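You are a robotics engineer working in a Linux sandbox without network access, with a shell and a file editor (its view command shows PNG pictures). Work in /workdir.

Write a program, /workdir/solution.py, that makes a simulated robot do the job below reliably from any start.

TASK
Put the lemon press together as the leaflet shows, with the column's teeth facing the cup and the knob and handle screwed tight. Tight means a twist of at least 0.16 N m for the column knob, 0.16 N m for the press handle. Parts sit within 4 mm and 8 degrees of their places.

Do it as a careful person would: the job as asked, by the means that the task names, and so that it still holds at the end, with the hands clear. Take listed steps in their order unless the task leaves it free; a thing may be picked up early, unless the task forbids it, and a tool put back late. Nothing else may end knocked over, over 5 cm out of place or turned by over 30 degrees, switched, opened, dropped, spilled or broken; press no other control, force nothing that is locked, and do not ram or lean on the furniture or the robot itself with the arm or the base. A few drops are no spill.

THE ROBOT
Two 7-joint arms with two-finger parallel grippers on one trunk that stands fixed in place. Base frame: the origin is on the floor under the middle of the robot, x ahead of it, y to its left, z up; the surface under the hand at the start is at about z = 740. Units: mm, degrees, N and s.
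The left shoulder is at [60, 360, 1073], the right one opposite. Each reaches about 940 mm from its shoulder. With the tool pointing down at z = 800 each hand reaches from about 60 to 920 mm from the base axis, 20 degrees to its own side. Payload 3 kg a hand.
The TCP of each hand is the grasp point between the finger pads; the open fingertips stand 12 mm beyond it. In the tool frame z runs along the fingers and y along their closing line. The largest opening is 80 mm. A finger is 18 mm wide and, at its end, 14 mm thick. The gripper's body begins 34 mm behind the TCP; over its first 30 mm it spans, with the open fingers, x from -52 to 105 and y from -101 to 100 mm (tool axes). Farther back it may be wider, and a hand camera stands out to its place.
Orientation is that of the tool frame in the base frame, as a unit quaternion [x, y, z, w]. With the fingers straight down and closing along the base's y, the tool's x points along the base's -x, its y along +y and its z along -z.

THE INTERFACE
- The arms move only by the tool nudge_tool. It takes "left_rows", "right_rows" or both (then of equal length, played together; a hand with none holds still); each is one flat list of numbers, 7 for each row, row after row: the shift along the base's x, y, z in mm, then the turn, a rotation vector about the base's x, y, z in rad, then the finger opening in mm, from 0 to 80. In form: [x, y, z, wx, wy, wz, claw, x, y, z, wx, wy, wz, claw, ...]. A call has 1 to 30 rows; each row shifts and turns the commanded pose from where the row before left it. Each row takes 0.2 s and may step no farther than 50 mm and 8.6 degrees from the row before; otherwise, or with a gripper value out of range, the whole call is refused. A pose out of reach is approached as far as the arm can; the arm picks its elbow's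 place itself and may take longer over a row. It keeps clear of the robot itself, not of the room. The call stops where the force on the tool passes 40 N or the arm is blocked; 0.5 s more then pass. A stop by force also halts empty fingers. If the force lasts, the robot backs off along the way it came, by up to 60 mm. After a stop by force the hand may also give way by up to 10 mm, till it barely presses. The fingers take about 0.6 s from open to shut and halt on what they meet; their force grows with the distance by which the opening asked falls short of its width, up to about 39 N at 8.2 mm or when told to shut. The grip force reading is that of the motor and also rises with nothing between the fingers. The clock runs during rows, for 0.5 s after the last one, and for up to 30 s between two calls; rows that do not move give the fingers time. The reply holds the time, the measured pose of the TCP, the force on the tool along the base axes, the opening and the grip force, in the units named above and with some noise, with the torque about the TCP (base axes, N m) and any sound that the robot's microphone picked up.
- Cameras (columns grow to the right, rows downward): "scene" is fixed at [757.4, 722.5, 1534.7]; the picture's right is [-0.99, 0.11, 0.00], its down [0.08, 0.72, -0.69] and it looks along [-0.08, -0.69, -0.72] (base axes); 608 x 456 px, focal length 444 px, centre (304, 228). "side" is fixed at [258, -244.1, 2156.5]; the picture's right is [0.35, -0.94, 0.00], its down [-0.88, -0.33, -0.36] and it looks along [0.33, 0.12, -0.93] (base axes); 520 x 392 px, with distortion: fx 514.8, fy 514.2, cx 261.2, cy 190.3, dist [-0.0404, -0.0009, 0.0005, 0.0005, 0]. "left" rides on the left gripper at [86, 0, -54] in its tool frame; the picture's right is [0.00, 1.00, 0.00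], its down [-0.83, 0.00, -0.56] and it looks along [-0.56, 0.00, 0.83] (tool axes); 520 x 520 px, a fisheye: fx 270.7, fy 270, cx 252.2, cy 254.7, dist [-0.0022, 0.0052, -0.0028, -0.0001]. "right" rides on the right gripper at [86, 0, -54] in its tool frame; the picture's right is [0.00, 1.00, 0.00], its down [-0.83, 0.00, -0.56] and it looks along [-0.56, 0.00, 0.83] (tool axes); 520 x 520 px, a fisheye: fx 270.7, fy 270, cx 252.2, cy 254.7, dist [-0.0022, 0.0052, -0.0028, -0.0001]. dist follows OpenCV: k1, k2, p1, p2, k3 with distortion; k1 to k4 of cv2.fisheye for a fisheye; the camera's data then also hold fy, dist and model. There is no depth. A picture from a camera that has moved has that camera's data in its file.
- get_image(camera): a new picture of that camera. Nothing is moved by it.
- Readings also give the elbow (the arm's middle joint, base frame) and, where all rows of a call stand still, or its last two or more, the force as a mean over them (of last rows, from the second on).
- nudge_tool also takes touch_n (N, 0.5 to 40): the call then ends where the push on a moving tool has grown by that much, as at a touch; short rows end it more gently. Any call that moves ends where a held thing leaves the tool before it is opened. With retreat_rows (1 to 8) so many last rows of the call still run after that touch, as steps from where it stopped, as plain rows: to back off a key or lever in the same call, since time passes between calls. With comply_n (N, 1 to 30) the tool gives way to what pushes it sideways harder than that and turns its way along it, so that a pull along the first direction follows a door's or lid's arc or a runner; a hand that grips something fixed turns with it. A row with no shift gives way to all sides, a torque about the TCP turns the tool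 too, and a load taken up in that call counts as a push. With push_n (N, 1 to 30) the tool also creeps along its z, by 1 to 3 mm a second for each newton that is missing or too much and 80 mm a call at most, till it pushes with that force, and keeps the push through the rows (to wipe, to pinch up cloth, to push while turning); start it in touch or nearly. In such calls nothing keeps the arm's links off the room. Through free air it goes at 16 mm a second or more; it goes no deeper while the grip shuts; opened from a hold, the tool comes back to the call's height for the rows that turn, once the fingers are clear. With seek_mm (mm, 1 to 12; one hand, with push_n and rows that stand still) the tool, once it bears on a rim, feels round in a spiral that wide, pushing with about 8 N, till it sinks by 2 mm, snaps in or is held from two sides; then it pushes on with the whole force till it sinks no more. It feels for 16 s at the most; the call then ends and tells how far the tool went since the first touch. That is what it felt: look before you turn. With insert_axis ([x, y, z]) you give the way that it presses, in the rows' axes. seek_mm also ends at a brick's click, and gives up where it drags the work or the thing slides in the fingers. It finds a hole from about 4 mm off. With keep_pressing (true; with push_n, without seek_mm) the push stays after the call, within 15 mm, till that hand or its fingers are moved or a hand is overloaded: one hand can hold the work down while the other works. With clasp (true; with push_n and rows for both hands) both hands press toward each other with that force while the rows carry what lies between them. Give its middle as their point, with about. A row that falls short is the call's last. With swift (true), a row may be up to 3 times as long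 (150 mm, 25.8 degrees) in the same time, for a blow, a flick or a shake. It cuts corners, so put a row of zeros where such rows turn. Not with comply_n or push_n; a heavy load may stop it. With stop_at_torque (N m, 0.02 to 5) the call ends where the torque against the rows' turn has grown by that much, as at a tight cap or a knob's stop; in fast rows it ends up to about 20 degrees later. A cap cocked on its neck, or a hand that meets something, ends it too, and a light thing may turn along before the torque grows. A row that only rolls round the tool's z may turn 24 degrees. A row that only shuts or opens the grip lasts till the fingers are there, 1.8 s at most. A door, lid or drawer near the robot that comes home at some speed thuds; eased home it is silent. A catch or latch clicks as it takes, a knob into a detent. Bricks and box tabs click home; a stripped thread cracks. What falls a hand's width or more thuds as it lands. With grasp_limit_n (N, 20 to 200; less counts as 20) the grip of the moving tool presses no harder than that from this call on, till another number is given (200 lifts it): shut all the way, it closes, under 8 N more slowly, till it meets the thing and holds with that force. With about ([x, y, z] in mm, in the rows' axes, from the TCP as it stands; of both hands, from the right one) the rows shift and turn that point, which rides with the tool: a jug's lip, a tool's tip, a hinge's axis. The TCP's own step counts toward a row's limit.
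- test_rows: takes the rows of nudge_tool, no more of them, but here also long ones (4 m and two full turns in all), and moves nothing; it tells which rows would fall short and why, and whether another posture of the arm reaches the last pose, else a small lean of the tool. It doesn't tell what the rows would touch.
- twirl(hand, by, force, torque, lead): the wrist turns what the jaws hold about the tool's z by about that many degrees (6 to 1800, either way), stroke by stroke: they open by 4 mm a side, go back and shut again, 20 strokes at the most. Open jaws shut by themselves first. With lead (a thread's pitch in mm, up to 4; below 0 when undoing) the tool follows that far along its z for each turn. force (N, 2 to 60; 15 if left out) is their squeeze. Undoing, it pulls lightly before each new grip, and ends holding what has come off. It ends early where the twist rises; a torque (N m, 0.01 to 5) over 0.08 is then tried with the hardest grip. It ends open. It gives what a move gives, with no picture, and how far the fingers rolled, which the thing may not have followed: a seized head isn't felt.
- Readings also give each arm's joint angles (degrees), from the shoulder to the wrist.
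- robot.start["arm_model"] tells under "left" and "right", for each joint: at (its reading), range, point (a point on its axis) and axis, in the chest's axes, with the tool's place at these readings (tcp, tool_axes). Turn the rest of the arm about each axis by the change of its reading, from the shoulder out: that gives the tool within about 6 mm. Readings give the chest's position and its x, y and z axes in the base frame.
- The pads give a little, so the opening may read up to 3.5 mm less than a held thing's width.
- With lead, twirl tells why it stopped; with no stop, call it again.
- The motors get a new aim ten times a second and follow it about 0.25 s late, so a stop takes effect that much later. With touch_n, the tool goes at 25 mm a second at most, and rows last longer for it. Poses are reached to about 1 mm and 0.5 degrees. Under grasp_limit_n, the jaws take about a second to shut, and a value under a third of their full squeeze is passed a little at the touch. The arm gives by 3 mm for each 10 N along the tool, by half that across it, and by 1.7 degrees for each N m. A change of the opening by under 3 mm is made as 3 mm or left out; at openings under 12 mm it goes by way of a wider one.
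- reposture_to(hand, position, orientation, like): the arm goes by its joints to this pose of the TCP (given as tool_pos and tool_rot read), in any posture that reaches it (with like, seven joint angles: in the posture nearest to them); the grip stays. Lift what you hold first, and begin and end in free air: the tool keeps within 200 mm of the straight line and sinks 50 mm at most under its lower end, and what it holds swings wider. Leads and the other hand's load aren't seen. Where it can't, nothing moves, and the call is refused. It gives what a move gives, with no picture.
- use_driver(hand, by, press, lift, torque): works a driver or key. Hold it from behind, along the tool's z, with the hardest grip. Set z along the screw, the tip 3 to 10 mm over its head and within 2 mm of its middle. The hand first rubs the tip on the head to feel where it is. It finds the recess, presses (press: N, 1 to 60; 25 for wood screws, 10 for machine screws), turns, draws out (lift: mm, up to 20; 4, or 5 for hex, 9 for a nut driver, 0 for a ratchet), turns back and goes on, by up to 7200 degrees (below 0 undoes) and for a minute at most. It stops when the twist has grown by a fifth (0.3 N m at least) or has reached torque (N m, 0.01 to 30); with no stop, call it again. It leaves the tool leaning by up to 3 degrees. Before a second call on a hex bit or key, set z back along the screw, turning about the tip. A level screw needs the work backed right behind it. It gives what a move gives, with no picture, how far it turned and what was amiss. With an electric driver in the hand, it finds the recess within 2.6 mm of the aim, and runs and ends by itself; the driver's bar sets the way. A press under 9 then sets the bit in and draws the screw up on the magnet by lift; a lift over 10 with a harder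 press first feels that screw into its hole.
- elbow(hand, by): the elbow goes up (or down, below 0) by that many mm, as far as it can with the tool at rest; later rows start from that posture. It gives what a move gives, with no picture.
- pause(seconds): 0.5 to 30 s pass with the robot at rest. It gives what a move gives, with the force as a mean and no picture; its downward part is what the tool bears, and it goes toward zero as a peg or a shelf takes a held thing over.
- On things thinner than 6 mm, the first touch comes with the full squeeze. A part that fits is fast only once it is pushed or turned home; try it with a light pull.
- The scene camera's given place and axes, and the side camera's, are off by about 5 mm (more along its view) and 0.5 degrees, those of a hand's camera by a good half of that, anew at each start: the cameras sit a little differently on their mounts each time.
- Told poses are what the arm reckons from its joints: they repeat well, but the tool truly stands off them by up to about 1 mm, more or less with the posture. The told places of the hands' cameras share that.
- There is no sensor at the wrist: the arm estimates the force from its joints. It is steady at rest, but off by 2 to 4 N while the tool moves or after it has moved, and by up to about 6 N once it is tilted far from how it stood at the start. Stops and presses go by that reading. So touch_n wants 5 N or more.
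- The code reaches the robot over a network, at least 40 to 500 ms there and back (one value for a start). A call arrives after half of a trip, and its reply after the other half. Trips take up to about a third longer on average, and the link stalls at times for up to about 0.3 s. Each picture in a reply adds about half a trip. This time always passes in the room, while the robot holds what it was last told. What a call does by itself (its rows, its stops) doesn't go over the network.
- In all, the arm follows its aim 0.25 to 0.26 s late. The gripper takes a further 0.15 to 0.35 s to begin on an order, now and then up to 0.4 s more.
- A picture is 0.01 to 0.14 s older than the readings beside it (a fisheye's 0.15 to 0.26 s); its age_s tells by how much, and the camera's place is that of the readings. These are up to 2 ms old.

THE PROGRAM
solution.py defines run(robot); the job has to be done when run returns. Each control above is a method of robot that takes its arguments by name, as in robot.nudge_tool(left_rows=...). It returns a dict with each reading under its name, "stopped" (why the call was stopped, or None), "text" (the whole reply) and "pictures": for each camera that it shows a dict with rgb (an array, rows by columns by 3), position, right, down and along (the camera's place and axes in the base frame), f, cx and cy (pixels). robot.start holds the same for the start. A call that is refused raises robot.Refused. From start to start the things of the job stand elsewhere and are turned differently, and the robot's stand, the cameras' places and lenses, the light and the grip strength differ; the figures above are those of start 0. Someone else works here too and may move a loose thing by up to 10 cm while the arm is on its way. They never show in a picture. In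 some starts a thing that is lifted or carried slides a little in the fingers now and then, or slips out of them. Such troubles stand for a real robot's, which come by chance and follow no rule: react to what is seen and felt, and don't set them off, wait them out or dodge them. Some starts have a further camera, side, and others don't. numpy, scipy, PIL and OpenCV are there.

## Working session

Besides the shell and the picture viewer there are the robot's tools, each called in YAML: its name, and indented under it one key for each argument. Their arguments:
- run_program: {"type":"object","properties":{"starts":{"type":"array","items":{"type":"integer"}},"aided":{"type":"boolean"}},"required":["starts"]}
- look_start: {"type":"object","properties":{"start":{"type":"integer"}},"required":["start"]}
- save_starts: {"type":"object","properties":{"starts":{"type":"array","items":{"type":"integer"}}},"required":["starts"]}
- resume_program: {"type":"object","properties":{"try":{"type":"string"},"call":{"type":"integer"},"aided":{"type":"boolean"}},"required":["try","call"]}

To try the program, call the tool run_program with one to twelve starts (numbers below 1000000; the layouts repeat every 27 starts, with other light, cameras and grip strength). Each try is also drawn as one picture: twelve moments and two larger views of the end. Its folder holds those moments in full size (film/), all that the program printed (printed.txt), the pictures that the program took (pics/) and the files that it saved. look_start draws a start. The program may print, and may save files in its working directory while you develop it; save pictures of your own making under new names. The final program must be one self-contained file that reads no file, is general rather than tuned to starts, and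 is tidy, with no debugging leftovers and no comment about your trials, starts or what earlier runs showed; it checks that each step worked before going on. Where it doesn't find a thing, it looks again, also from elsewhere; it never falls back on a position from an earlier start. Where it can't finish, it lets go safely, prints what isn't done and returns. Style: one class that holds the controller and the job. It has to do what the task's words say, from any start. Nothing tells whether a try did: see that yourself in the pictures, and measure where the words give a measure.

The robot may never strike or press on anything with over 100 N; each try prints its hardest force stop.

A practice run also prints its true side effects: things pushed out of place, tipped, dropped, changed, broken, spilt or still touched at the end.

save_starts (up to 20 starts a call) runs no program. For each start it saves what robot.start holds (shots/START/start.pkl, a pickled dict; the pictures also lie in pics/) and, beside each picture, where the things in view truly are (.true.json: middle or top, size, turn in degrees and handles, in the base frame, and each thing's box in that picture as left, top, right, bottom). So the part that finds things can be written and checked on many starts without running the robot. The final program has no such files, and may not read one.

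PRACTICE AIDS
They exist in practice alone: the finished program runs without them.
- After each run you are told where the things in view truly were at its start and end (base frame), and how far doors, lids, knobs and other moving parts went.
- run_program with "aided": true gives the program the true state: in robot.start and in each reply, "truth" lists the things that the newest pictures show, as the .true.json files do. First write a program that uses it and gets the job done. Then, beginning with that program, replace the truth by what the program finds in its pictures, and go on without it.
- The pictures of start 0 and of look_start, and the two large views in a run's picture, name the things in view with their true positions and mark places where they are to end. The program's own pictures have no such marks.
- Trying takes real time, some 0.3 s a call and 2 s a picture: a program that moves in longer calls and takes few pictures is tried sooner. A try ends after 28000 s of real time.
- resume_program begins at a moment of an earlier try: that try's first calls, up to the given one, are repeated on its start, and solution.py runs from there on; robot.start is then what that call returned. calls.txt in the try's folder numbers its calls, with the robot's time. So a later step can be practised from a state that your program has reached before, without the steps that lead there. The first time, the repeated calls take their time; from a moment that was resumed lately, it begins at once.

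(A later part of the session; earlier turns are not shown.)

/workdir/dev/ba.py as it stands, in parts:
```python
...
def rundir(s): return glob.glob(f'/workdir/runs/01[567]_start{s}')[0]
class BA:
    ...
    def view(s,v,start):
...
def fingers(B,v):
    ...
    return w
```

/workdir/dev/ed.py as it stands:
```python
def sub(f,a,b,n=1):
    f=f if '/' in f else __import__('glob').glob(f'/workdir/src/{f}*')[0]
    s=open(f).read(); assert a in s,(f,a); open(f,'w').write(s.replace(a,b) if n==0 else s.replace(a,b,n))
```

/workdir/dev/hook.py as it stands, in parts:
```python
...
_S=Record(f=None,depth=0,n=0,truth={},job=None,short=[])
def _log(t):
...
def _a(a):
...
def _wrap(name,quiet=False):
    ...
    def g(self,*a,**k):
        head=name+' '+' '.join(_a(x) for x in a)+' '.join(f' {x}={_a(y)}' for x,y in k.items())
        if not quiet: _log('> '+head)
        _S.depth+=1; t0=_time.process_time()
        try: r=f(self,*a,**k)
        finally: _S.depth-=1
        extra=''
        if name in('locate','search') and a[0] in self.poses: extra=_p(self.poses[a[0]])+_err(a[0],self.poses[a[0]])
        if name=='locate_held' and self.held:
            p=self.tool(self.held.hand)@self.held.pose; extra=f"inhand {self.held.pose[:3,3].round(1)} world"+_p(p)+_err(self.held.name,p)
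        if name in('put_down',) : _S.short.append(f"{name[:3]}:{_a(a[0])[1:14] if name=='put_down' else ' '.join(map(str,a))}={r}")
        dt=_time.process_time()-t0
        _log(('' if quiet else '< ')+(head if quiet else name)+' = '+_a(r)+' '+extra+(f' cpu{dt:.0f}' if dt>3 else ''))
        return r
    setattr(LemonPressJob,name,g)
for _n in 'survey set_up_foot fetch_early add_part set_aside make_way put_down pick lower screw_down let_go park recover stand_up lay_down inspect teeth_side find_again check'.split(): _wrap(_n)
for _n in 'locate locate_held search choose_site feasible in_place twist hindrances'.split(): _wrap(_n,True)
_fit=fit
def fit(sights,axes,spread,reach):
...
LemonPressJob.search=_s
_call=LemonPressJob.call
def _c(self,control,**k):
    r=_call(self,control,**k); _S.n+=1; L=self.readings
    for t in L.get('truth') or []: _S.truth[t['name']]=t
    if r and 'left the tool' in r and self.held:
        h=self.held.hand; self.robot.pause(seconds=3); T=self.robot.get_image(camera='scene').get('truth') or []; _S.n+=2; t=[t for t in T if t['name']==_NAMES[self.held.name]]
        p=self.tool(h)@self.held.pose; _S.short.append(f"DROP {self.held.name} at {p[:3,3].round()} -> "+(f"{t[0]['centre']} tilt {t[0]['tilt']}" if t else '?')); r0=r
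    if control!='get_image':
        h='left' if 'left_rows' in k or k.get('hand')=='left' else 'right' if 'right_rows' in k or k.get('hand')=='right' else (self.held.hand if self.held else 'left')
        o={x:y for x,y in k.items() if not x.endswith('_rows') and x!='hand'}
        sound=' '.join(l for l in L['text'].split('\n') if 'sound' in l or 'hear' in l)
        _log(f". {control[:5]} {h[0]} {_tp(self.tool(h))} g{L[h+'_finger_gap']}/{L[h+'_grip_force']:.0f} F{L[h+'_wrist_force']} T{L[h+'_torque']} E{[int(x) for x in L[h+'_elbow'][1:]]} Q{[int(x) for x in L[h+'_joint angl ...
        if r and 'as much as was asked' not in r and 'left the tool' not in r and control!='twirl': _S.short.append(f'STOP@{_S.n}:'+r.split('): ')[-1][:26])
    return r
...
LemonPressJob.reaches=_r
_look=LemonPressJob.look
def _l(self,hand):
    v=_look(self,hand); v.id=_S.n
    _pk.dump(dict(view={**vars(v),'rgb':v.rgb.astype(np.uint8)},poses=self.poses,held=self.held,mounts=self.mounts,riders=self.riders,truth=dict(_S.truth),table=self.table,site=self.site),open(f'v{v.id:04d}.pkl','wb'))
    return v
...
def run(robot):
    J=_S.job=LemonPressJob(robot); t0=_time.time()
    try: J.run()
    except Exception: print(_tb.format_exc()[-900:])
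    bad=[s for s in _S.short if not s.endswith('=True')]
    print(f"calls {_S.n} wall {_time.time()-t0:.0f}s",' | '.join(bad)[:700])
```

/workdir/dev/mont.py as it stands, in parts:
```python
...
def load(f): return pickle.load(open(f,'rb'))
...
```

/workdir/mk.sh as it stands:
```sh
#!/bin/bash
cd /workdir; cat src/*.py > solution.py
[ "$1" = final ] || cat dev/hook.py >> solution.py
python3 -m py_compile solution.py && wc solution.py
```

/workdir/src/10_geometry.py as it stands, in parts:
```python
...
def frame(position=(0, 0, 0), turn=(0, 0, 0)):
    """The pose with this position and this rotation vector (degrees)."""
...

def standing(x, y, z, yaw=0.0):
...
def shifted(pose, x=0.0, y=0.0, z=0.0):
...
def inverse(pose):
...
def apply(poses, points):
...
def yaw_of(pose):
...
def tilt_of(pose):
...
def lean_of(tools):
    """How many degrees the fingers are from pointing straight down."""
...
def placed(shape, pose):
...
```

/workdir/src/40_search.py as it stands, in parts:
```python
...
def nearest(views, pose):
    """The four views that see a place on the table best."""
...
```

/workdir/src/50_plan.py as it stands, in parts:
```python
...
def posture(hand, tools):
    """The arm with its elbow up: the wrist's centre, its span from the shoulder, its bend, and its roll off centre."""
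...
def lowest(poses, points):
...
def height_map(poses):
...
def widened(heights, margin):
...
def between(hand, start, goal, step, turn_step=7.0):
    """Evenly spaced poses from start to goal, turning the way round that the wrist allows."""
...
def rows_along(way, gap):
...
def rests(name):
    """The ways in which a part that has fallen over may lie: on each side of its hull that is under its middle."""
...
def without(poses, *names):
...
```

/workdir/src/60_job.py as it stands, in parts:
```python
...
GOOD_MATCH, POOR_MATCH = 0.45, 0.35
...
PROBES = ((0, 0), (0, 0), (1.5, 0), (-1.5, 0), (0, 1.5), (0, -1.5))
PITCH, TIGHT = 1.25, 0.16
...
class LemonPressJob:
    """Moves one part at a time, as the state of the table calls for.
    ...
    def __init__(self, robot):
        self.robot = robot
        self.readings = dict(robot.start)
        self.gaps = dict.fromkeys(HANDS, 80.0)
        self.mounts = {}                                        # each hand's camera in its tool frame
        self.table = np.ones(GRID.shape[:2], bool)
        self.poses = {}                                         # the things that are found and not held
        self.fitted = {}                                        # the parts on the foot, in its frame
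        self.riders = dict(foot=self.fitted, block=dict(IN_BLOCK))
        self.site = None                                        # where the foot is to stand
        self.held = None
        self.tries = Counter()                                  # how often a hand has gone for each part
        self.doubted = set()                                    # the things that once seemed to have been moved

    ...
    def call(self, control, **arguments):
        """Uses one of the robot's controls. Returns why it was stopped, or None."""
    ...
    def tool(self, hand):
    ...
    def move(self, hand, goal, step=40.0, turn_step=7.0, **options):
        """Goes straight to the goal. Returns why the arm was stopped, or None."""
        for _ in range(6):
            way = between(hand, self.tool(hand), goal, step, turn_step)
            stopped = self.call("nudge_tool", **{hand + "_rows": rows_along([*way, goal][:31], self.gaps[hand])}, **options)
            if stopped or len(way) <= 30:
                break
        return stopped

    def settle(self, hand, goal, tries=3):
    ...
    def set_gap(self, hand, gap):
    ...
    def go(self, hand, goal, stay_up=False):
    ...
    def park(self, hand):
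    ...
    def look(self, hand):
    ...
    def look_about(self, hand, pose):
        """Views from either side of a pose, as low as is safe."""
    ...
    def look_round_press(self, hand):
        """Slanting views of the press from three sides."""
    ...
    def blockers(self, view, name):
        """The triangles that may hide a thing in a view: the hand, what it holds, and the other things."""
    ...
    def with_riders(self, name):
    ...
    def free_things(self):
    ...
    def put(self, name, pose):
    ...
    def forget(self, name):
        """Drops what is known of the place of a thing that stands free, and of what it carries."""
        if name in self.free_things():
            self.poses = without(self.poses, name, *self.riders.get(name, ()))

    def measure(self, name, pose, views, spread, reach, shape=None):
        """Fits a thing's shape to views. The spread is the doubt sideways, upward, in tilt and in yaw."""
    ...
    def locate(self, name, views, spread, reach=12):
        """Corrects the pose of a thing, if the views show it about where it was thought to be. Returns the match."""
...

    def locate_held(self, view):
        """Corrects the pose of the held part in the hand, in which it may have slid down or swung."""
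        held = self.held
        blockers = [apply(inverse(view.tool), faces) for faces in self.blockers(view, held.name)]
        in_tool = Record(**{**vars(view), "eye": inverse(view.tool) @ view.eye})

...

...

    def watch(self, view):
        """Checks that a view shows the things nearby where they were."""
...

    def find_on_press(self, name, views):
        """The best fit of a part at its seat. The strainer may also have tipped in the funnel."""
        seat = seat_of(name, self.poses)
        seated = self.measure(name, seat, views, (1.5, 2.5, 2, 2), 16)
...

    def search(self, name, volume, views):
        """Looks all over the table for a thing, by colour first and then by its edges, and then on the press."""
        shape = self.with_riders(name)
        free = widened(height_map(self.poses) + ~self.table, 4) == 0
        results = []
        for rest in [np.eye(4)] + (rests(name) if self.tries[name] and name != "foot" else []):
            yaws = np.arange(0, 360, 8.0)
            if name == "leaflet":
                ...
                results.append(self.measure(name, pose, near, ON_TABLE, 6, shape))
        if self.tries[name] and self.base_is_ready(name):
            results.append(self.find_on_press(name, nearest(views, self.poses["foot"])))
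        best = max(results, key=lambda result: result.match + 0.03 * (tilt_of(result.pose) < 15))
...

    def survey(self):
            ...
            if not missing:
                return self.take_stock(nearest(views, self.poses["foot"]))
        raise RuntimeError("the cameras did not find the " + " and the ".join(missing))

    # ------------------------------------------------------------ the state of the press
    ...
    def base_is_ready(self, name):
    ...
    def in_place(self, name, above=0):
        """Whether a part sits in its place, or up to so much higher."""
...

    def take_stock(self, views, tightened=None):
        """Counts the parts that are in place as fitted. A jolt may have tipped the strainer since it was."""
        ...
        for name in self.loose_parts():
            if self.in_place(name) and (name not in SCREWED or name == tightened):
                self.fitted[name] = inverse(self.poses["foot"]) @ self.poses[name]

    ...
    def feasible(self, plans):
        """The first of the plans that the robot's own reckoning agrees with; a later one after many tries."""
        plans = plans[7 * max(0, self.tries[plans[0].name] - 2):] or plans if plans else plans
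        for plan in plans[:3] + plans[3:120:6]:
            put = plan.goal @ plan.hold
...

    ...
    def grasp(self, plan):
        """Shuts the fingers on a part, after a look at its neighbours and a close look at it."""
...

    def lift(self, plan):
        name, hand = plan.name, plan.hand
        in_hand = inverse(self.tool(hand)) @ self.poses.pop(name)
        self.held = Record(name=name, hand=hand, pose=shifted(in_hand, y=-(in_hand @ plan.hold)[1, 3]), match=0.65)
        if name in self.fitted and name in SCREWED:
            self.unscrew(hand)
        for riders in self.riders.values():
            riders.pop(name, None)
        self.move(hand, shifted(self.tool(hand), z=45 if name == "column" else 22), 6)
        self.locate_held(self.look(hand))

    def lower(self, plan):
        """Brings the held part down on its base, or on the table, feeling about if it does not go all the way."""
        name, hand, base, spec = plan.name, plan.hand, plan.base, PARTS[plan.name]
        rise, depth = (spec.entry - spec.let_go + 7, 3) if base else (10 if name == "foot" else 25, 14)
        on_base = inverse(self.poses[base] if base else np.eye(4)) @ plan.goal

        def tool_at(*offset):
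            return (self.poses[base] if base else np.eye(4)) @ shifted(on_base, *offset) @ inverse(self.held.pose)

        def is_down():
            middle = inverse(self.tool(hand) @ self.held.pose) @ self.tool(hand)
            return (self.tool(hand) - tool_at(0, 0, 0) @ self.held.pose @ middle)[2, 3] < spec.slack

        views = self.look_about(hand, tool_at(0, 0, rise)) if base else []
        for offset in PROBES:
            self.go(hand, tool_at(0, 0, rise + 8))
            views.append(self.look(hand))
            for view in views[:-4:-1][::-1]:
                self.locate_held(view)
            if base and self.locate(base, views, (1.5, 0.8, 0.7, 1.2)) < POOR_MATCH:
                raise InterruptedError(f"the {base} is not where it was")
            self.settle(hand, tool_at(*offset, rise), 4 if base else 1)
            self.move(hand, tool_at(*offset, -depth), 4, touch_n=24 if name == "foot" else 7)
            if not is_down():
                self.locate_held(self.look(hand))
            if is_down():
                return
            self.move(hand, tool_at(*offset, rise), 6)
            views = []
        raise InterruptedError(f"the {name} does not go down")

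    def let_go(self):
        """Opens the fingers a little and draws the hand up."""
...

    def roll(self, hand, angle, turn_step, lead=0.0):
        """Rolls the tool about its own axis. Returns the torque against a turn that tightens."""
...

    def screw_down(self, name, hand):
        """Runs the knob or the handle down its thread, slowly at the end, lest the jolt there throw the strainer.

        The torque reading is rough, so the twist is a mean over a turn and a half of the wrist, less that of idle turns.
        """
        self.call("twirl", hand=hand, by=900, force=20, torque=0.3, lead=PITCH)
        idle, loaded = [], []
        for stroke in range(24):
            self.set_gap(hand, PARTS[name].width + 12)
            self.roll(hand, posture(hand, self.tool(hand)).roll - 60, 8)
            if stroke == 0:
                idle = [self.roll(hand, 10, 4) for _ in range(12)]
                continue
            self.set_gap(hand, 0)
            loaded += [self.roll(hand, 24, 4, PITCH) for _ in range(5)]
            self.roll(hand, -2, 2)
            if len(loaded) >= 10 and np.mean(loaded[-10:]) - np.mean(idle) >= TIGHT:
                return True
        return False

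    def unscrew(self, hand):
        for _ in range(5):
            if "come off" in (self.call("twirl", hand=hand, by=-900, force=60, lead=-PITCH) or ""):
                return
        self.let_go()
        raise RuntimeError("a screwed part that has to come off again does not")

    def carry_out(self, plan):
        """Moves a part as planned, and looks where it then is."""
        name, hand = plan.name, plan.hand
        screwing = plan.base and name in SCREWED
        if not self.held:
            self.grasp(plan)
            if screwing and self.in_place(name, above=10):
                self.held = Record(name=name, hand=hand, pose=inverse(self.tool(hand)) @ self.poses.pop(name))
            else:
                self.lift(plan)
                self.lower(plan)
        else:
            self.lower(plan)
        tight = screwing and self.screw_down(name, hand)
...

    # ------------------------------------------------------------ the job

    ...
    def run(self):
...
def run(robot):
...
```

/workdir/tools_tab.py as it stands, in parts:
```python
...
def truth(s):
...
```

```bash
cd /workdir; cat dev/eng.py; echo ---; cat dev/t9.py; ls /tmp/world*.pkl | wc -l; ls runs | tail -30; ls runs/021_start40 | head -20
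```

```text
import sys,re,glob,pickle,os
sys.path.insert(0,'/workdir/dev'); sys.path.insert(0,'/workdir')
from mont import *
for f in ('10_geometry','20_shapes','25_consts','30_vision','40_search','50_plan','60_job'): exec(compile(open(f'/workdir/src/{f}.py').read(),f,'exec'))
def parse(path='/workdir/dev/shapes_src.txt'):
    out={}
    for m in re.finditer(r'^(\w+) = (.*?)(?=^\w+ = |\Z)',open(path).read(),re.S|re.M):
        names={}; vals=[]; labs=[]
        def sub(k):
            t=k.group(1)
            if t in names: return f'P[{names[t]}]'
            n,_,v=t.rpartition('='); vals.append(float(v)); labs.append(n)
            if n: names[n]=len(vals)-1
            return f'P[{len(vals)-1}]'
        out[m.group(1)]=Record(code=re.sub(r'\{([^}]*)\}',sub,m.group(2)).strip(),vals=np.array(vals),labs=labs,text=m.group(2))
    return out
def build(s,P=None): return eval(s.code,globals(),{'P':s.vals if P is None else P})
def retext(s):
    it=iter(s.vals); seen=set()
    def sub(k):
        t=k.group(1)
        if t in seen: return k.group(0)
        n,_,v=t.rpartition('='); seen.add(n); return '{'+(n+'=' if n else '')+f'{next(it):.2f}'+'}'
    return re.sub(r'\{([^}]*)\}',sub,s.text)
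MOUNT=frame((86.5,0,-54.6)); MOUNT[:3,:3]=np.array([[0,1,0],[-.827,0,-.5622],[-.5622,0,.827]]).T
def mkview(p):
    told=np.eye(4); told[:3,:3]=np.array([p['right'],p['down'],p['along']]).T; told[:3,3]=p['position']
    tool=np.eye(4); tool[:3,3],tool[:3,:3]=p['tool']
    return Record(rgb=p['rgb'].astype(np.float32),eye=tool@MOUNT,told=told,tool=tool,gap=p['gap'],hand=p['cam'],focal=np.array([p['f'],p['fy']]),centre=np.array([p['cx'],p['cy']]),dist=list(p['dist']),truth={t['name']:t for t in p.get('truth') or []})
def LV(run,n): v=mkview(load(glob.glob(f'/workdir/runs/{run}*/{n:03d}_*.pkl')[0])); v.id=f'{run},{n}'; return v
NAMES=dict(foot='press foot',cup='juice cup',column='toothed column',arm='ring arm',funnel='juice funnel',strainer='strainer cone',spring='return spring',head='press head',knob='column knob',handle='press handle',block='drying block',leaflet='press leaflet')
OFF={'foot':(0,45),'arm':(0,49),'funnel':(-11.5,0),'head':(-10.5,43.5)}
def tpose(n,t): return standing(*t['centre'][:2],t['foot_top_z'][0],t['yaw'])@frame((*OFF.get(n,(0,0)),0))
def hand_faces(v):
    g=v.gap/2
    s=joined(box(0,-11,11,g-1,g+16,-12,13.5),box(0,-11,11,-g-16,-g+1,-12,13.5),box(0,-12,12,g+5,g+28,-40,-8),box(0,-12,12,-g-28,-g-5,-40,-8),box(0,-30,23,-104,104,-50,-35))
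    return apply(v.tool,s.faces)
def overlay(v,items,S=600,pad=15):
    pts=[]
    for shape,bl in items:
        e=visible_edges(shape,v,bl)
        if len(e.points): o,c=nearest_edge(edge_strength(v,e,4)); pts.append(np.c_[e.pixels,o,c])
    pts=np.concatenate(pts) if pts else np.array([[0,0,9,0],[520,520,9,0.]])
    lo,hi=pts[:,:2].min(0)-pad,pts[:,:2].max(0)+pad; k=S/max(hi-lo); c=(lo+hi)/2
    M=np.array([[k,0,S/2-k*c[0]],[0,k,S/2-k*c[1]]])
    im=cv2.warpAffine(np.ascontiguousarray(v.rgb[:,:,::-1]).astype(np.uint8),M,(S,S),flags=cv2.INTER_CUBIC)
    for x,y,o,cl in pts:
        col=(255,255,0) if cl<.15 else (0,255,0) if abs(o)<.8 else (255,0,255)
        cv2.circle(im,tuple(np.rint((M@[x,y,1])*16).astype(int)),20,col,-1,cv2.LINE_AA,4)
    return lab(im,getattr(v,'id',''))
---
from t7 import *
def offline(s):
    st=pickle.load(open(rundir(s)+'/start.pkl','rb')); J=LemonPressJob(Record(start=st)); V,T=getviews(s)
    vol=tone_volume(V); J.table=table_top(vol); out=[]; om=J.measure; log=[]
    def meas(*a):
        r=om(*a); log.append(r); return r
    J.measure=meas
    for n in SEARCH_ORDER:
        log.clear(); J.search(n,vol,V)
        if n not in J.poses: out.append(f'{n[:4]} NONE {max(r.match for r in log[1::2]):.2f}'); continue
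        p=J.poses[n]; tp=tpose(n,T[NAMES[n]]) if NAMES[n] in T else p
        wrong=[r.match for r in log[1::2] if length(r.pose[:2,3]-p[:2,3])>6 or abs(wrapped(yaw_of(r.pose)-yaw_of(p)))>8]
        e=length(p[:2,3]-tp[:2,3]); a=0 if n in ROUND else abs(wrapped(yaw_of(p)-yaw_of(tp)))
        out.append(f'{n[:4]} {100*max(r.match for r in log[1::2]):.0f}/{100*max(wrong+[0]):.0f}'+(f' ERR{e:.0f},{a:.0f}' if e>2.5 or a>2.5 else ''))
    del J.measure
    return J,out
if __name__=='__main__':
    for s in map(int,sys.argv[1:]):
        t0=time.time(); J,out=offline(s); print(s,f'{time.time()-t0:.0f}s','|'.join(out),flush=True)
        pickle.dump((J.poses,J.table),open(f'/tmp/world{s}.pkl','wb'))
28
018_start21
019_start27
019_start28
019_start30
019_start31
020_start27
020_start28
020_start30
020_start31
021_start29
021_start32
021_start33
021_start35
021_start36
021_start37
021_start38
021_start39
021_start40
021_start41
021_start42
021_start43
022_start33
023_start33
024_start40
025_start40
026_start40
027_start40
028_start40
029_start40
030_start40
calls.txt
film
film.png
log.txt
pics
printed.txt
solution.py
v0004.pkl
v0006.pkl
v0008.pkl
v0010.pkl
v0014.pkl
v0016.pkl
v0018.pkl
v0020.pkl
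v0026.pkl
v0034.pkl
v0037.pkl
v0043.pkl
v0051.pkl
```

```bash
cd /workdir; cat > /tmp/edit1.py <<'EOF'
import sys; sys.path.insert(0,'/workdir/dev')
from ed import sub
sub('60','''        self.site = None                                        # where the foot is to stand
''','''        self.tightened = set()
        self.site = None                                        # where the foot is to stand
''')
sub('60','''        """Goes straight to the goal. Returns why the arm was stopped, or None."""
        for _ in range(6):
            way = between(hand, self.tool(hand), goal, step, turn_step)
            stopped = self.call("nudge_tool", **{hand + "_rows": rows_along([*way, goal][:31], self.gaps[hand])}, **options)
            if stopped or len(way) <= 30:
''','''        """Goes straight to the goal and rests there for a row. Returns why the arm was stopped, or None."""
        for _ in range(6):
            way = [*between(hand, self.tool(hand), goal, step, turn_step), goal]
            stopped = self.call("nudge_tool", **{hand + "_rows": rows_along(way[:31], self.gaps[hand])}, **options)
            if stopped or len(way) <= 31:
''')
sub('60','''        """Drops what is known of the place of a thing that stands free, and of what it carries."""
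        if name in self.free_things():
            self.poses = without(self.poses, name, *self.riders.get(name, ()))
''','''        """Drops what is known of the place of a thing, and of what it carries. The press stays as it is."""
        self.riders["block"].pop(name, None)
        if name not in self.fitted:
            self.poses = without(self.poses, name, *self.riders.get(name, ()))
''')
sub('60','''    def find_on_press(self, name, views):
        """The best fit of a part at its seat. The strainer may also have tipped in the funnel."""
''','''    def find_in_block(self, name, views):
        """The best fit of a part in the drying block, which looks the same from both sides."""
        places = [self.poses["block"] @ standing(0, 0, 0, yaw) @ IN_BLOCK[name] for yaw in ALONG]
        results = [self.measure(name, place, nearest(views, place), (2, 1, 1.5, 3), 12) for place in places]
        return max(results, key=lambda result: result.match)

    def find_on_press(self, name, views):
        """The best fit of a part at its seat. The strainer may also have tipped in the funnel."""
''')
sub('60','''        """Looks all over the table for a thing, by colour first and then by its edges, and then on the press."""
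        shape = self.with_riders(name)
        free = widened(height_map(self.poses) + ~self.table, 4) == 0
        results = []
        for rest in [np.eye(4)] + (rests(name) if self.tries[name] and name != "foot" else []):
''','''        """Looks for a thing all over the table, by colour and then by its edges, and in the block and on the press."""
        shape = self.with_riders(name)
        free = widened(height_map(self.poses) + ~self.table, 4) == 0
        handled = name in STEPS[1:] and self.tries[name]
        results = [self.find_in_block(name, views)] if name in IN_BLOCK and "block" in self.poses else []
        for rest in [np.eye(4)] + (rests(name) if handled else []):
''')
sub('60','''        if self.tries[name] and self.base_is_ready(name):
''','''        if handled and self.base_is_ready(name):
''')
sub('60','''                return self.take_stock(nearest(views, self.poses["foot"]))
''','''                self.take_stock(nearest(views, self.poses["foot"]))
                return
''')
sub('60','''    def take_stock(self, views, tightened=None):''','''    def take_stock(self, views):''')
sub('60','''            if self.in_place(name) and (name not in SCREWED or name == tightened):''','''            if self.in_place(name) and (name not in SCREWED or name in self.tightened):''')
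sub('60','''        """The first of the plans that the robot's own reckoning agrees with; a later one after many tries."""
        plans = plans[7 * max(0, self.tries[plans[0].name] - 2):] or plans if plans else plans
''','''        """The first of the plans that the robot's own reckoning agrees with. Many tries call for another way."""
        if plans and self.tries[plans[0].name] > 2:
            plans = plans[7 * (self.tries[plans[0].name] - 2):] or plans
''')
s=open('/workdir/src/60_job.py').read()
a=s.index('    def lift(self, plan):'); b=s.index('    def let_go(self):')
s=s[:a]+'''    def lift(self, plan):
        """Takes the grasped part up a little, off its thread if need be, and looks how it sits in the fingers."""
        name, hand = plan.name, plan.hand
        on_thread = name in SCREWED and self.in_place(name, above=10)
        in_hand = inverse(self.tool(hand)) @ self.poses.pop(name)
        self.held = Record(name=name, hand=hand, pose=shifted(in_hand, y=-(in_hand @ plan.hold)[1, 3]), match=0.65)
        for riders in self.riders.values():
            riders.pop(name, None)
        if on_thread:
            self.unscrew(name, hand)
        self.move(hand, shifted(self.tool(hand), z=45 if name == "column" else 22), 6)
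        self.locate_held(self.look(hand))

    def lower(self, plan):
        """Brings the held part down on its base, or on the table, feeling about if it does not go all the way.

        Returns the pose in which it should come to rest.
        """
        name, hand, base, spec = plan.name, plan.hand, plan.base, PARTS[plan.name]
        rise, depth = (spec.entry - spec.let_go + 7, 3) if base else (10 if name == "foot" else 25, 14)
        on_base = inverse(self.poses[base]) @ plan.goal if base else None

        def goal():
            return self.poses[base] @ on_base if base else plan.goal

        def tool_at(*offset):
            return shifted(goal(), *offset) @ inverse(self.held.pose)

        def is_down():
            return (self.tool(hand) @ self.held.pose - goal())[2, 3] < spec.slack

        views = self.look_about(hand, tool_at(0, 0, rise)) if base else []
        for offset in PROBES:
            self.go(hand, tool_at(0, 0, rise + 8))
            views.append(self.look(hand))
            self.locate_held(views)
            if base and self.locate(base, views, (1.5, 0.8, 0.7, 1.2)) < POOR_MATCH:
                raise InterruptedError(f"the {base} is not where it was")
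            self.settle(hand, tool_at(*offset, rise), 4 if base else 1)
            self.move(hand, tool_at(*offset, -depth), 4, touch_n=24 if name == "foot" else 7)
            if not is_down():
                self.locate_held([self.look(hand)])
            if is_down():
                return shifted(goal(), z=-spec.let_go) if base else self.tool(hand) @ self.held.pose
            self.move(hand, tool_at(*offset, rise), 6)
            views = []
        raise InterruptedError(f"the {name} does not go down")

'''+s[b:]
a=s.index('    def screw_down(self, name, hand):'); b=s.index('    # ------------------------------------------------------------ the job')
s=s[:a]+'''    def screw_down(self, name, hand):
        """Runs the knob or the handle down its thread till the pads slip on it; slowly, lest a jolt tip the strainer.

        The torque reading is rough, so the twist is the mean over two strokes, less that of a stroke with open fingers.
        """
        self.call("twirl", hand=hand, by=900, force=20, torque=0.3, lead=PITCH)
        self.wind_back(name, hand)
        idle = np.mean([self.roll(hand, 10, 4) for _ in range(12)])
        twists = []
        for _ in range(24):
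            self.wind_back(name, hand)
            self.set_gap(hand, 0)
            twists.append(np.mean([self.roll(hand, 24, 4, PITCH) for _ in range(5)]) - idle)
            self.roll(hand, -2, 2)
            if len(twists) > 1 and np.mean(twists[-2:]) >= TIGHT:
                self.tightened.add(name)
                return

    def wind_back(self, name, hand):
        self.set_gap(hand, PARTS[name].width + 12)
        self.roll(hand, posture(hand, self.tool(hand)).roll - 60, 8)

    def unscrew(self, name, hand):
        self.tightened.discard(name)
        for _ in range(5):
            if "come off" in (self.call("twirl", hand=hand, by=-900, force=60, lead=-PITCH) or ""):
                return
        self.let_go()
        raise RuntimeError(f"the {name} has to come off again, but does not")

    def carry_out(self, plan):
        """Moves a part as planned, and looks where it then is."""
        name, hand = plan.name, plan.hand
        if not self.held:
            self.grasp(plan)
            self.lift(plan)
        pose = self.lower(plan)
        if plan.base and name in SCREWED:
            self.screw_down(name, hand)
        self.let_go()
        self.put(name, pose)
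        views = self.look_about(hand, self.tool(hand)) + (self.look_round_press(hand) if plan.base else [])
        self.park(hand)
        if self.locate(name, views, (1.5, 1.5, 2, 2), 16) < GOOD_MATCH:
            self.forget(name)
            raise InterruptedError(f"the {name} is not where it was put")
        if plan.base:
            self.take_stock(views)

'''+s[b:]
open('/workdir/src/60_job.py','w').write(s)
EOF
python3 /tmp/edit1.py; sed -n '/def locate_held/,/def still_holds/p' dev/src_v1/60_job.py; sed -n '/def travel/,/def park/p' dev/src_v1/60_job.py
```

```text
    def locate_held(self, views):
        """Corrects the pose of the held part in the hand. Returns whether it is still there."""
        held = self.held
        sights = []
        for view in views:
            blockers = [apply(inverse(view.tool), faces) for faces in self.blockers(view, held.name)]
            in_tool = Record(**{**vars(view), "eye": self.mounts[held.hand]})
            sights.append((in_tool, placed(SHAPES[held.name], held.pose), blockers))
        results = [fit(sights, np.eye(4), spread, reach)
                   for spread, reach in (((0.8, 0.5, 0.8, 0.6, 1.5, 0.8), 8), ((3, 1, 4, 1, 6, 1.5), 30))]
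        result = results[int(results[1].match > results[0].match + 0.04)]
        if result.match >= GOOD_MATCH - 0.1:
            held.pose = result.motion @ held.pose
        return self.still_holds()

    def still_holds(self):
    def travel(self, hand, goal, stay_up=False):
        """Goes up, across and down to the goal. Returns whether it got there unhindered."""
        level = self.clear_level(hand, goal)
        step = 40 if not self.held else 12 if self.held.name == "foot" else 25
        legs = [shifted(pose, z=level - pose[2, 3]) for pose in (self.tool(hand), goal)] + [goal] * (not stay_up)
        for leg in legs:
            error = inverse(leg) @ self.tool(hand)
            if length(error[:3, 3]) + length(turn_of(error)) > 2 and self.move(hand, leg, step):
                return False
        return True

    def park(self, hand):
```

```bash
cd /workdir; cat > /tmp/edit2.py <<'EOF'
import sys; sys.path.insert(0,'/workdir/dev')
from ed import sub
s=open('/workdir/src/60_job.py').read()
a=s.index('    def locate_held(self, view):'); b=s.index('    def watch(self, view):')
s=s[:a]+'''    def locate_held(self, views):
        """Corrects the pose of the held part in the hand, in which it may have slid down or swung."""
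        held = self.held
        sights = [(Record(**{**vars(view), "eye": self.mounts[held.hand]}),
                   [apply(inverse(view.tool), faces) for faces in self.blockers(view, held.name)]) for view in views]

        def attempt(pose, sights, spread, reach, bonus):
            shape = placed(SHAPES[held.name], pose)
            result = fit([(view, shape, blockers) for view, blockers in sights], np.eye(4), spread, reach)
            return Record(pose=result.motion @ pose, match=result.match, merit=result.match + bonus)

        results = [attempt(held.pose, sights, (0.8, 0.5, 0.8, 0.6, 1.5, 0.8), 8, 0.05),
                   attempt(held.pose, sights, (3, 1, 4, 1, 6, 1.5), 30, 0)]
        if max(result.match for result in results) < held.match - 0.1:
            for slide, swing in itertools.product((0, 8, 16, 24), (-18, 0, 18)):
                pose = frame(-slide * views[-1].tool[2, :3], (0, swing, 0)) @ held.pose
                results.append(attempt(pose, sights[-1:], (3, 1, 3, 1, 6, 1.5), 24, -0.05))
        best = max(results, key=lambda result: result.merit)
        if best.match >= POOR_MATCH:
            held.pose, held.match = best.pose, best.match

'''+s[b:]
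open('/workdir/src/60_job.py','w').write(s)
sub('60','''        self.locate_held(self.look(hand))

    def lower''','''        self.locate_held([self.look(hand)])

    def lower''')
h='/workdir/dev/hook.py'
s=open(h).read()
s=s.replace("""for _n in 'survey set_up_foot fetch_early add_part set_aside make_way put_down pick lower screw_down let_go park recover stand_up lay_down inspect teeth_side find_again check'.split(): _wrap(_n)
for _n in 'locate locate_held search choose_site feasible in_place twist hindrances'.split(): _wrap(_n,True)""",
"""for _n in 'survey carry_out grasp lift lower screw_down unscrew let_go park watch take_stock'.split(): _wrap(_n)
for _n in 'locate locate_held search choose_site next_plan feasible hindrances find_on_press find_in_block find_teeth'.split(): _wrap(_n,True)""")
s=s.replace("""        if name in('put_down',) : _S.short.append(f"{name[:3]}:{_a(a[0])[1:14] if name=='put_down' else ' '.join(map(str,a))}={r}")
""","""        if name=='take_stock': extra=' '.join(self.fitted)
        if name=='next_plan' and r and not r.base: _S.short.append(f"aside:{r.name}")
""")
s=s.replace("""        try: r=f(self,*a,**k)
        finally: _S.depth-=1
""","""        try: r=f(self,*a,**k)
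        except (InterruptedError,RuntimeError) as e:
            if not hasattr(e,'logged'): e.logged=1; _log(f'!! {e}'); _S.short.append(f'!!@{_S.n}')
            raise
        finally: _S.depth-=1
""")
a=s.index("def _c(self,control,**k):"); b=s.index("    if control!='get_image':")
s=s[:a]+'''class _Robot:
    def __init__(s,robot): s.r=robot; s.start=robot.start; s.Refused=robot.Refused
    def __getattr__(s,control):
        def g(**k):
            L=getattr(s.r,control)(**k); _S.n+=1
            for t in L.get('truth') or []: _S.truth[t['name']]=t
            if control not in('get_image','test_rows'): _S.job.readings.update(L); _logcall(_S.job,control,k,L['stopped'],L)
            return L
        return g
def _logcall(self,control,k,r,L):
'''+s[b:]
s=s.replace("_call=LemonPressJob.call\n","")
a=s.index("    return r\nLemonPressJob.call=_c"); b=s.index("_look=LemonPressJob.look")
s=s[:a]+s[b:]
s=s.replace("J=_S.job=LemonPressJob(robot); t0","J=_S.job=LemonPressJob(_Robot(robot)); t0")
s=s.replace("site=self.site),open","site=self.site,tries=self.tries,tightened=self.tightened,gaps=self.gaps),open")
s=s.replace("    try: J.run()\n","    if 'PREP' in globals(): PREP(J)\n    try: J.run()\n")
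s=s.replace("""    bad=[s for s in _S.short if not s.endswith('=True')]
""","""    bad=_S.short
""")
open(h,'w').write(s)
EOF
python3 /tmp/edit2.py; sed -n '/^class _Robot/,$p' dev/hook.py; ./mk.sh
cat > dev/t11.py <<'EOF'
from t9 import *
def d(pl): return f"{pl.hand[0]}{lean_of(pl.hold):.0f}:{pl.cost:.0f}"
class Sim(LemonPressJob):
    def reaches(s,h,p): return True
    def survey(s): pass
    def carry_out(s,plan):
        s.out.append((plan.name[:3]+' ' if plan.base else f'[{plan.name}>{plan.goal[0,3]:.0f},{plan.goal[1,3]:.0f},{yaw_of(plan.goal):.0f} t{tilt_of(plan.goal):.0f}]')+d(plan))
        for r in s.riders.values(): r.pop(plan.name,None)
        s.put(plan.name,shifted(plan.goal,z=-PARTS[plan.name].let_go) if plan.base else plan.goal)
        if plan.base: s.tightened.add(plan.name); s.take_stock([])
    def park(s,h): pass
def sim(s):
    st=pickle.load(open(rundir(s%27 if s!=99 else 2)+'/start.pkl','rb')); J=Sim(Record(start=st,Refused=KeyboardInterrupt)); J.poses,T=pickle.load(open(f'/tmp/world{s}.pkl','rb')); J.out=[]
    i,j=np.nonzero(T); T[i.min():i.max()+1,j.min():j.max()+1]=True; J.table=T
    return J
if __name__=='__main__':
  for s in map(int,sys.argv[1:]):
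    J=sim(s); t0=time.time(); J.run(); print(s,f'{time.time()-t0:.0f}s','|'.join(J.out),flush=True)
EOF
cd dev; export OMP_NUM_THREADS=1; (python3 t11.py 0 1 2 3 7 22 > /tmp/a.txt 2>&1 &  python3 t11.py 4 5 6 8 9 99 > /tmp/b.txt 2>&1; wait); cat /tmp/a.txt /tmp/b.txt
```

```text
class _Robot:
    def __init__(s,robot): s.r=robot; s.start=robot.start; s.Refused=robot.Refused
    def __getattr__(s,control):
        def g(**k):
            L=getattr(s.r,control)(**k); _S.n+=1
            for t in L.get('truth') or []: _S.truth[t['name']]=t
            if control not in('get_image','test_rows'): _S.job.readings.update(L); _logcall(_S.job,control,k,L['stopped'],L)
            return L
        return g
def _logcall(self,control,k,r,L):
    if control!='get_image':
        h='left' if 'left_rows' in k or k.get('hand')=='left' else 'right' if 'right_rows' in k or k.get('hand')=='right' else (self.held.hand if self.held else 'left')
        o={x:y for x,y in k.items() if not x.endswith('_rows') and x!='hand'}
        sound=' '.join(l for l in L['text'].split('\n') if 'sound' in l or 'hear' in l)
        _log(f". {control[:5]} {h[0]} {_tp(self.tool(h))} g{L[h+'_finger_gap']}/{L[h+'_grip_force']:.0f} F{L[h+'_wrist_force']} T{L[h+'_torque']} E{[int(x) for x in L[h+'_elbow'][1:]]} Q{[int(x) for x in L[h+'_joint angles'][:6]]} q7={L[h+'_joint angles'][6]} {o or ''} {'STOP '+r if r else ''} {sound}"+(' TXT '+L['text'].split('\n')[0] if control=='twirl' else ''))
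        if r and 'as much as was asked' not in r and 'left the tool' not in r and control!='twirl': _S.short.append(f'STOP@{_S.n}:'+r.split('): ')[-1][:26])
_look=LemonPressJob.look
def _l(self,hand):
    v=_look(self,hand); v.id=_S.n
    _pk.dump(dict(view={**vars(v),'rgb':v.rgb.astype(np.uint8)},poses=self.poses,held=self.held,mounts=self.mounts,riders=self.riders,truth=dict(_S.truth),table=self.table,site=self.site,tries=self.tries,tightened=self.tightened,gaps=self.gaps),open(f'v{v.id:04d}.pkl','wb'))
    return v
LemonPressJob.look=_l
def run(robot):
    J=_S.job=LemonPressJob(_Robot(robot)); t0=_time.time()
    if 'PREP' in globals(): PREP(J)
    try: J.run()
    except Exception: print(_tb.format_exc()[-900:])
    bad=_S.short
    print(f"calls {_S.n} wall {_time.time()-t0:.0f}s",' | '.join(bad)[:700])
 1468  9035 77060 solution.py
The press is put together.
0 19s [foot>700,-66,-60 t0]r0:0|cup l0:0|col l48:3|arm l0:1|fun r12:4|str r24:5|spr l12:6|hea r0:5|kno l0:5|[handle>630,75,-150 t0]l48:4|han r0:0
The press is put together.
1 19s [foot>722,66,-120 t0]l12:1|cup l0:0|col l12:1|arm l0:1|fun r12:4|str r12:3|spr l12:6|hea l0:4|kno l0:1|han l0:1
The press is put together.
2 18s [spring>630,350,30 t0]l36:13|[foot>678,110,-20 t0]l0:0|cup l0:0|col l0:0|arm l0:2|fun r0:3|str r12:3|spr l12:6|hea r0:1|kno l0:1|han l0:0
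The press is put together.
3 13s [foot>634,22,160 t0]l0:0|cup l0:0|col l0:1|arm l0:1|fun r12:4|str r12:4|spr l12:8|hea r0:1|kno r0:1|han l0:1
The press is put together.
7 20s [handle>730,400,-90 t0]l12:2|[spring>630,425,60 t0]l36:17|[foot>700,22,-100 t0]l0:0|[column>730,475,-45 t0]l12:3|cup l36:6|col l0:0|arm l0:1|fun r12:3|str r12:3|spr l12:6|hea r0:1|kno r0:2|han l0:0
The press is put together.
22 19s [foot>700,66,-100 t0]l0:0|[column>680,425,-45 t0]l0:1|[handle>605,425,-90 t0]l0:4|cup l36:4|col l0:0|arm l0:1|fun r12:4|str r12:3|spr l12:6|hea r0:1|kno r0:2|han l0:0
The press is put together.
4 14s [foot>700,22,-100 t0]l0:0|cup l0:0|col l0:0|arm l0:1|fun r12:4|str l24:7|spr l12:8|hea r0:2|kno r0:1|han l0:0
The press is put together.
5 17s [foot>612,-22,100 t0]r12:1|cup l0:0|col l24:2|arm l0:1|fun r12:3|str r12:4|spr l12:6|hea r0:1|kno r0:1|[handle>730,250,-90 t0]l24:3|han l0:0
The press is put together.
6 16s [foot>678,66,-20 t0]r0:1|cup l0:0|col l36:2|arm l0:1|fun r0:3|str r12:3|spr l12:6|hea r0:2|kno r0:1|[handle>705,200,-90 t0]l48:5|han l0:0
The press is put together.
8 13s [foot>656,66,-20 t0]r0:0|cup l12:1|col l12:1|arm l0:1|fun r12:4|str r24:4|spr l12:13|hea r0:3|kno r0:1|han l0:2
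The press is put together.
9 17s [cup>705,450,30 t0]l0:2|[foot>700,66,-100 t0]l12:4|cup l0:0|col l0:0|arm l0:1|fun r12:3|str r12:3|spr l12:6|hea r0:1|kno l0:1|han l0:0
Stopped: there is no way to fit the spring. Not fitted: spring, head, knob, handle.
99 37s cup l0:0|col l0:0|arm l0:1|fun r12:5|str r12:3
```

```bash
cd /workdir/dev; export OMP_NUM_THREADS=1; cat > /tmp/q.py <<'EOF'
import sys; sys.path.insert(0,'/workdir/dev')
from t11 import *
J=sim(99); p=J.poses['spring']; print({n:(q[:2,3].round(),round(yaw_of(q))) for n,q in J.poses.items()})
spec=PARTS['spring']; picks=p@spec.holds; short=picks.copy(); short[:,:2,3]-=12*picks[:,:2,2]; picks=np.concatenate([picks,short])
for hand in HANDS:
    a=posture(hand,picks); o=np.argsort(a.span)[:12]
    for i in o: print(hand,i>=len(short),lean_of(picks[i]).round(),a.span[i].round(),a.bend[i].round(),a.roll[i].round(),(lowest(picks[i],HAND_CORNERS)-TABLE).round(),(lowest(picks[i],FINGERTIPS)-TABLE).round())
    for L in (36,48,60):
        m=abs(lean_of(picks)-L)<1; print(L,a.span[m].min())
EOF
python3 /tmp/q.py; (python3 t11.py 10 11 12 13 14 15 16 17 > /tmp/a.txt 2>&1 &  python3 t11.py 18 19 20 21 23 24 25 26 > /tmp/b.txt 2>&1; wait); cat /tmp/a.txt /tmp/b.txt | grep -v "put tog"
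```

```text
{'leaflet': (array([ 974., -353.]), -88), 'block': (array([789., 232.]), -80), 'column': (array([783., 266.]), 10), 'handle': (array([795., 193.]), -80), 'arm': (array([588., 198.]), 118), 'head': (array([ 685., -206.]), -97), 'strainer': (array([ 774., -225.]), 0), 'funnel': (array([ 720., -374.]), -80), 'cup': (array([720., 400.]), 0), 'knob': (array([ 653., -114.]), 0), 'foot': (array([679., 109.]), -20), 'spring': (array([935., 121.]), 0)}
left True 48.0 722.0 24.0 46.0 -19.0 18.0
left True 48.0 722.0 24.0 -134.0 16.0 18.0
left True 60.0 722.0 17.0 99.0 -39.0 19.0
left True 60.0 722.0 17.0 -81.0 4.0 19.0
left True 60.0 722.0 16.0 -8.0 -39.0 19.0
left True 60.0 722.0 16.0 172.0 4.0 19.0
left True 72.0 722.0 30.0 -51.0 -55.0 21.0
left True 72.0 722.0 30.0 129.0 -7.0 21.0
left True 72.0 723.0 31.0 -39.0 -7.0 21.0
left True 72.0 723.0 31.0 141.0 -55.0 21.0
left True 48.0 723.0 28.0 -168.0 16.0 18.0
left True 48.0 723.0 28.0 12.0 -19.0 18.0
36 730.7477786583565
48 721.9973039636639
60 722.0064030070725
right True 60.0 809.0 19.0 7.0 -39.0 19.0
right True 60.0 809.0 19.0 -173.0 4.0 19.0
right True 60.0 809.0 17.0 88.0 4.0 19.0
right True 60.0 809.0 17.0 -92.0 -39.0 19.0
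right True 72.0 809.0 29.0 -137.0 -55.0 21.0
right True 72.0 809.0 29.0 43.0 -7.0 21.0
right True 48.0 809.0 26.0 -42.0 -19.0 18.0
right True 48.0 809.0 26.0 138.0 16.0 18.0
right True 72.0 810.0 14.0 43.0 -55.0 21.0
right True 72.0 810.0 14.0 -137.0 -7.0 21.0
right True 48.0 810.0 29.0 -75.0 -19.0 18.0
right True 48.0 810.0 29.0 105.0 16.0 18.0
36 819.5711314727394
48 809.3194709661971
60 808.538190525065
10 24s [spring>605,-200,0 t0]r0:10|[foot>700,44,-120 t0]l36:8|cup l0:0|col l0:0|arm l0:1|fun r12:5|str r24:5|spr l24:7|hea r0:3|kno r0:1|han l0:0
11 18s [strainer>705,200,90 t0]l48:11|[foot>722,-22,-160 t0]r24:2|cup l0:0|col l0:1|arm l0:0|fun r12:3|str l24:4|spr r12:6|hea r0:3|kno r0:1|han l0:0
12 20s [spring>605,150,-30 t0]r36:15|[foot>634,22,80 t0]l0:0|[handle>730,425,-60 t0]l12:2|cup l24:8|col l0:0|arm l0:1|fun r0:7|str r12:4|spr l12:6|hea r0:1|kno r0:1|han l0:0
13 21s [foot>700,22,-100 t0]l0:1|[handle>630,350,-90 t0]l12:2|[column>655,450,0 t0]l0:1|cup l36:4|col l0:0|arm l0:1|fun r12:3|str r12:3|spr l12:6|hea r0:1|kno r0:1|han l0:0
14 20s [foot>700,22,-100 t0]l12:1|cup l0:0|col l12:1|arm l0:1|fun r12:3|str l48:8|spr l12:6|hea r0:1|kno r0:1|[handle>730,300,-60 t0]l24:3|han l0:0
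15 17s [head>605,-175,90 t0]r0:4|[foot>634,-22,100 t0]l36:2|cup l0:0|col l0:0|arm l0:1|fun r12:4|str r12:3|spr l12:6|hea r0:1|kno l0:1|han l0:0
16 16s [foot>722,0,-100 t0]r12:1|cup l0:1|col l36:2|arm l0:1|fun r12:4|str r12:3|spr l12:6|hea r0:3|kno r0:2|[handle>630,-150,-120 t0]l24:3|han r0:0
17 18s [foot>612,22,100 t0]l0:1|cup l0:0|col l0:0|arm l0:1|fun r12:4|str r12:3|[handle>655,250,-90 t0]l0:1|spr l24:10|hea r0:3|kno r0:1|han l0:0
18 21s [foot>634,132,60 t0]l0:1|cup l0:0|col l0:0|arm l0:0|fun l24:8|str r24:4|[handle>680,300,-90 t0]l0:1|spr l24:11|hea l0:1|kno r0:1|han l0:0
19 16s [strainer>655,-225,-30 t0]l36:13|[foot>612,66,80 t0]r0:0|cup l0:0|col l0:0|arm l0:1|fun r0:7|str r12:4|spr l36:11|hea r0:1|kno r0:1|han l0:0
20 17s [foot>722,22,-100 t0]l12:1|cup l0:0|col l24:2|arm l0:1|fun r12:4|str r12:4|spr l12:6|hea r0:1|kno l0:1|[handle>730,250,-90 t0]l36:4|han l0:1
21 15s cup l0:0|col l0:0|arm l0:0|[funnel>655,-350,0 t0]r12:8|fun r12:4|str l12:6|spr r12:11|hea r0:1|kno r0:1|han l0:0
23 15s [foot>722,-22,-100 t0]r12:1|cup l0:0|col l48:3|arm l0:1|fun r12:5|str r12:4|spr l12:6|hea r0:1|kno r0:1|[handle>630,150,-150 t0]l48:7|han r0:0
24 18s [foot>634,22,100 t0]l12:1|cup l0:0|col l36:3|arm l0:1|fun r12:6|str l12:3|spr l12:6|hea r0:1|kno r0:1|[handle>730,250,-120 t0]l48:5|han l0:0
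25 14s [foot>678,66,-20 t0]r24:1|cup l0:0|col l0:0|arm l0:1|fun r12:4|str r12:3|spr l12:6|hea r0:1|kno r0:1|han l0:0
26 16s [foot>656,66,-160 t0]l12:1|cup l0:0|col l12:1|arm l0:1|fun r12:5|str r24:4|[handle>705,325,-90 t0]l0:1|spr l24:9|hea r0:3|kno r0:1|han l0:0
```

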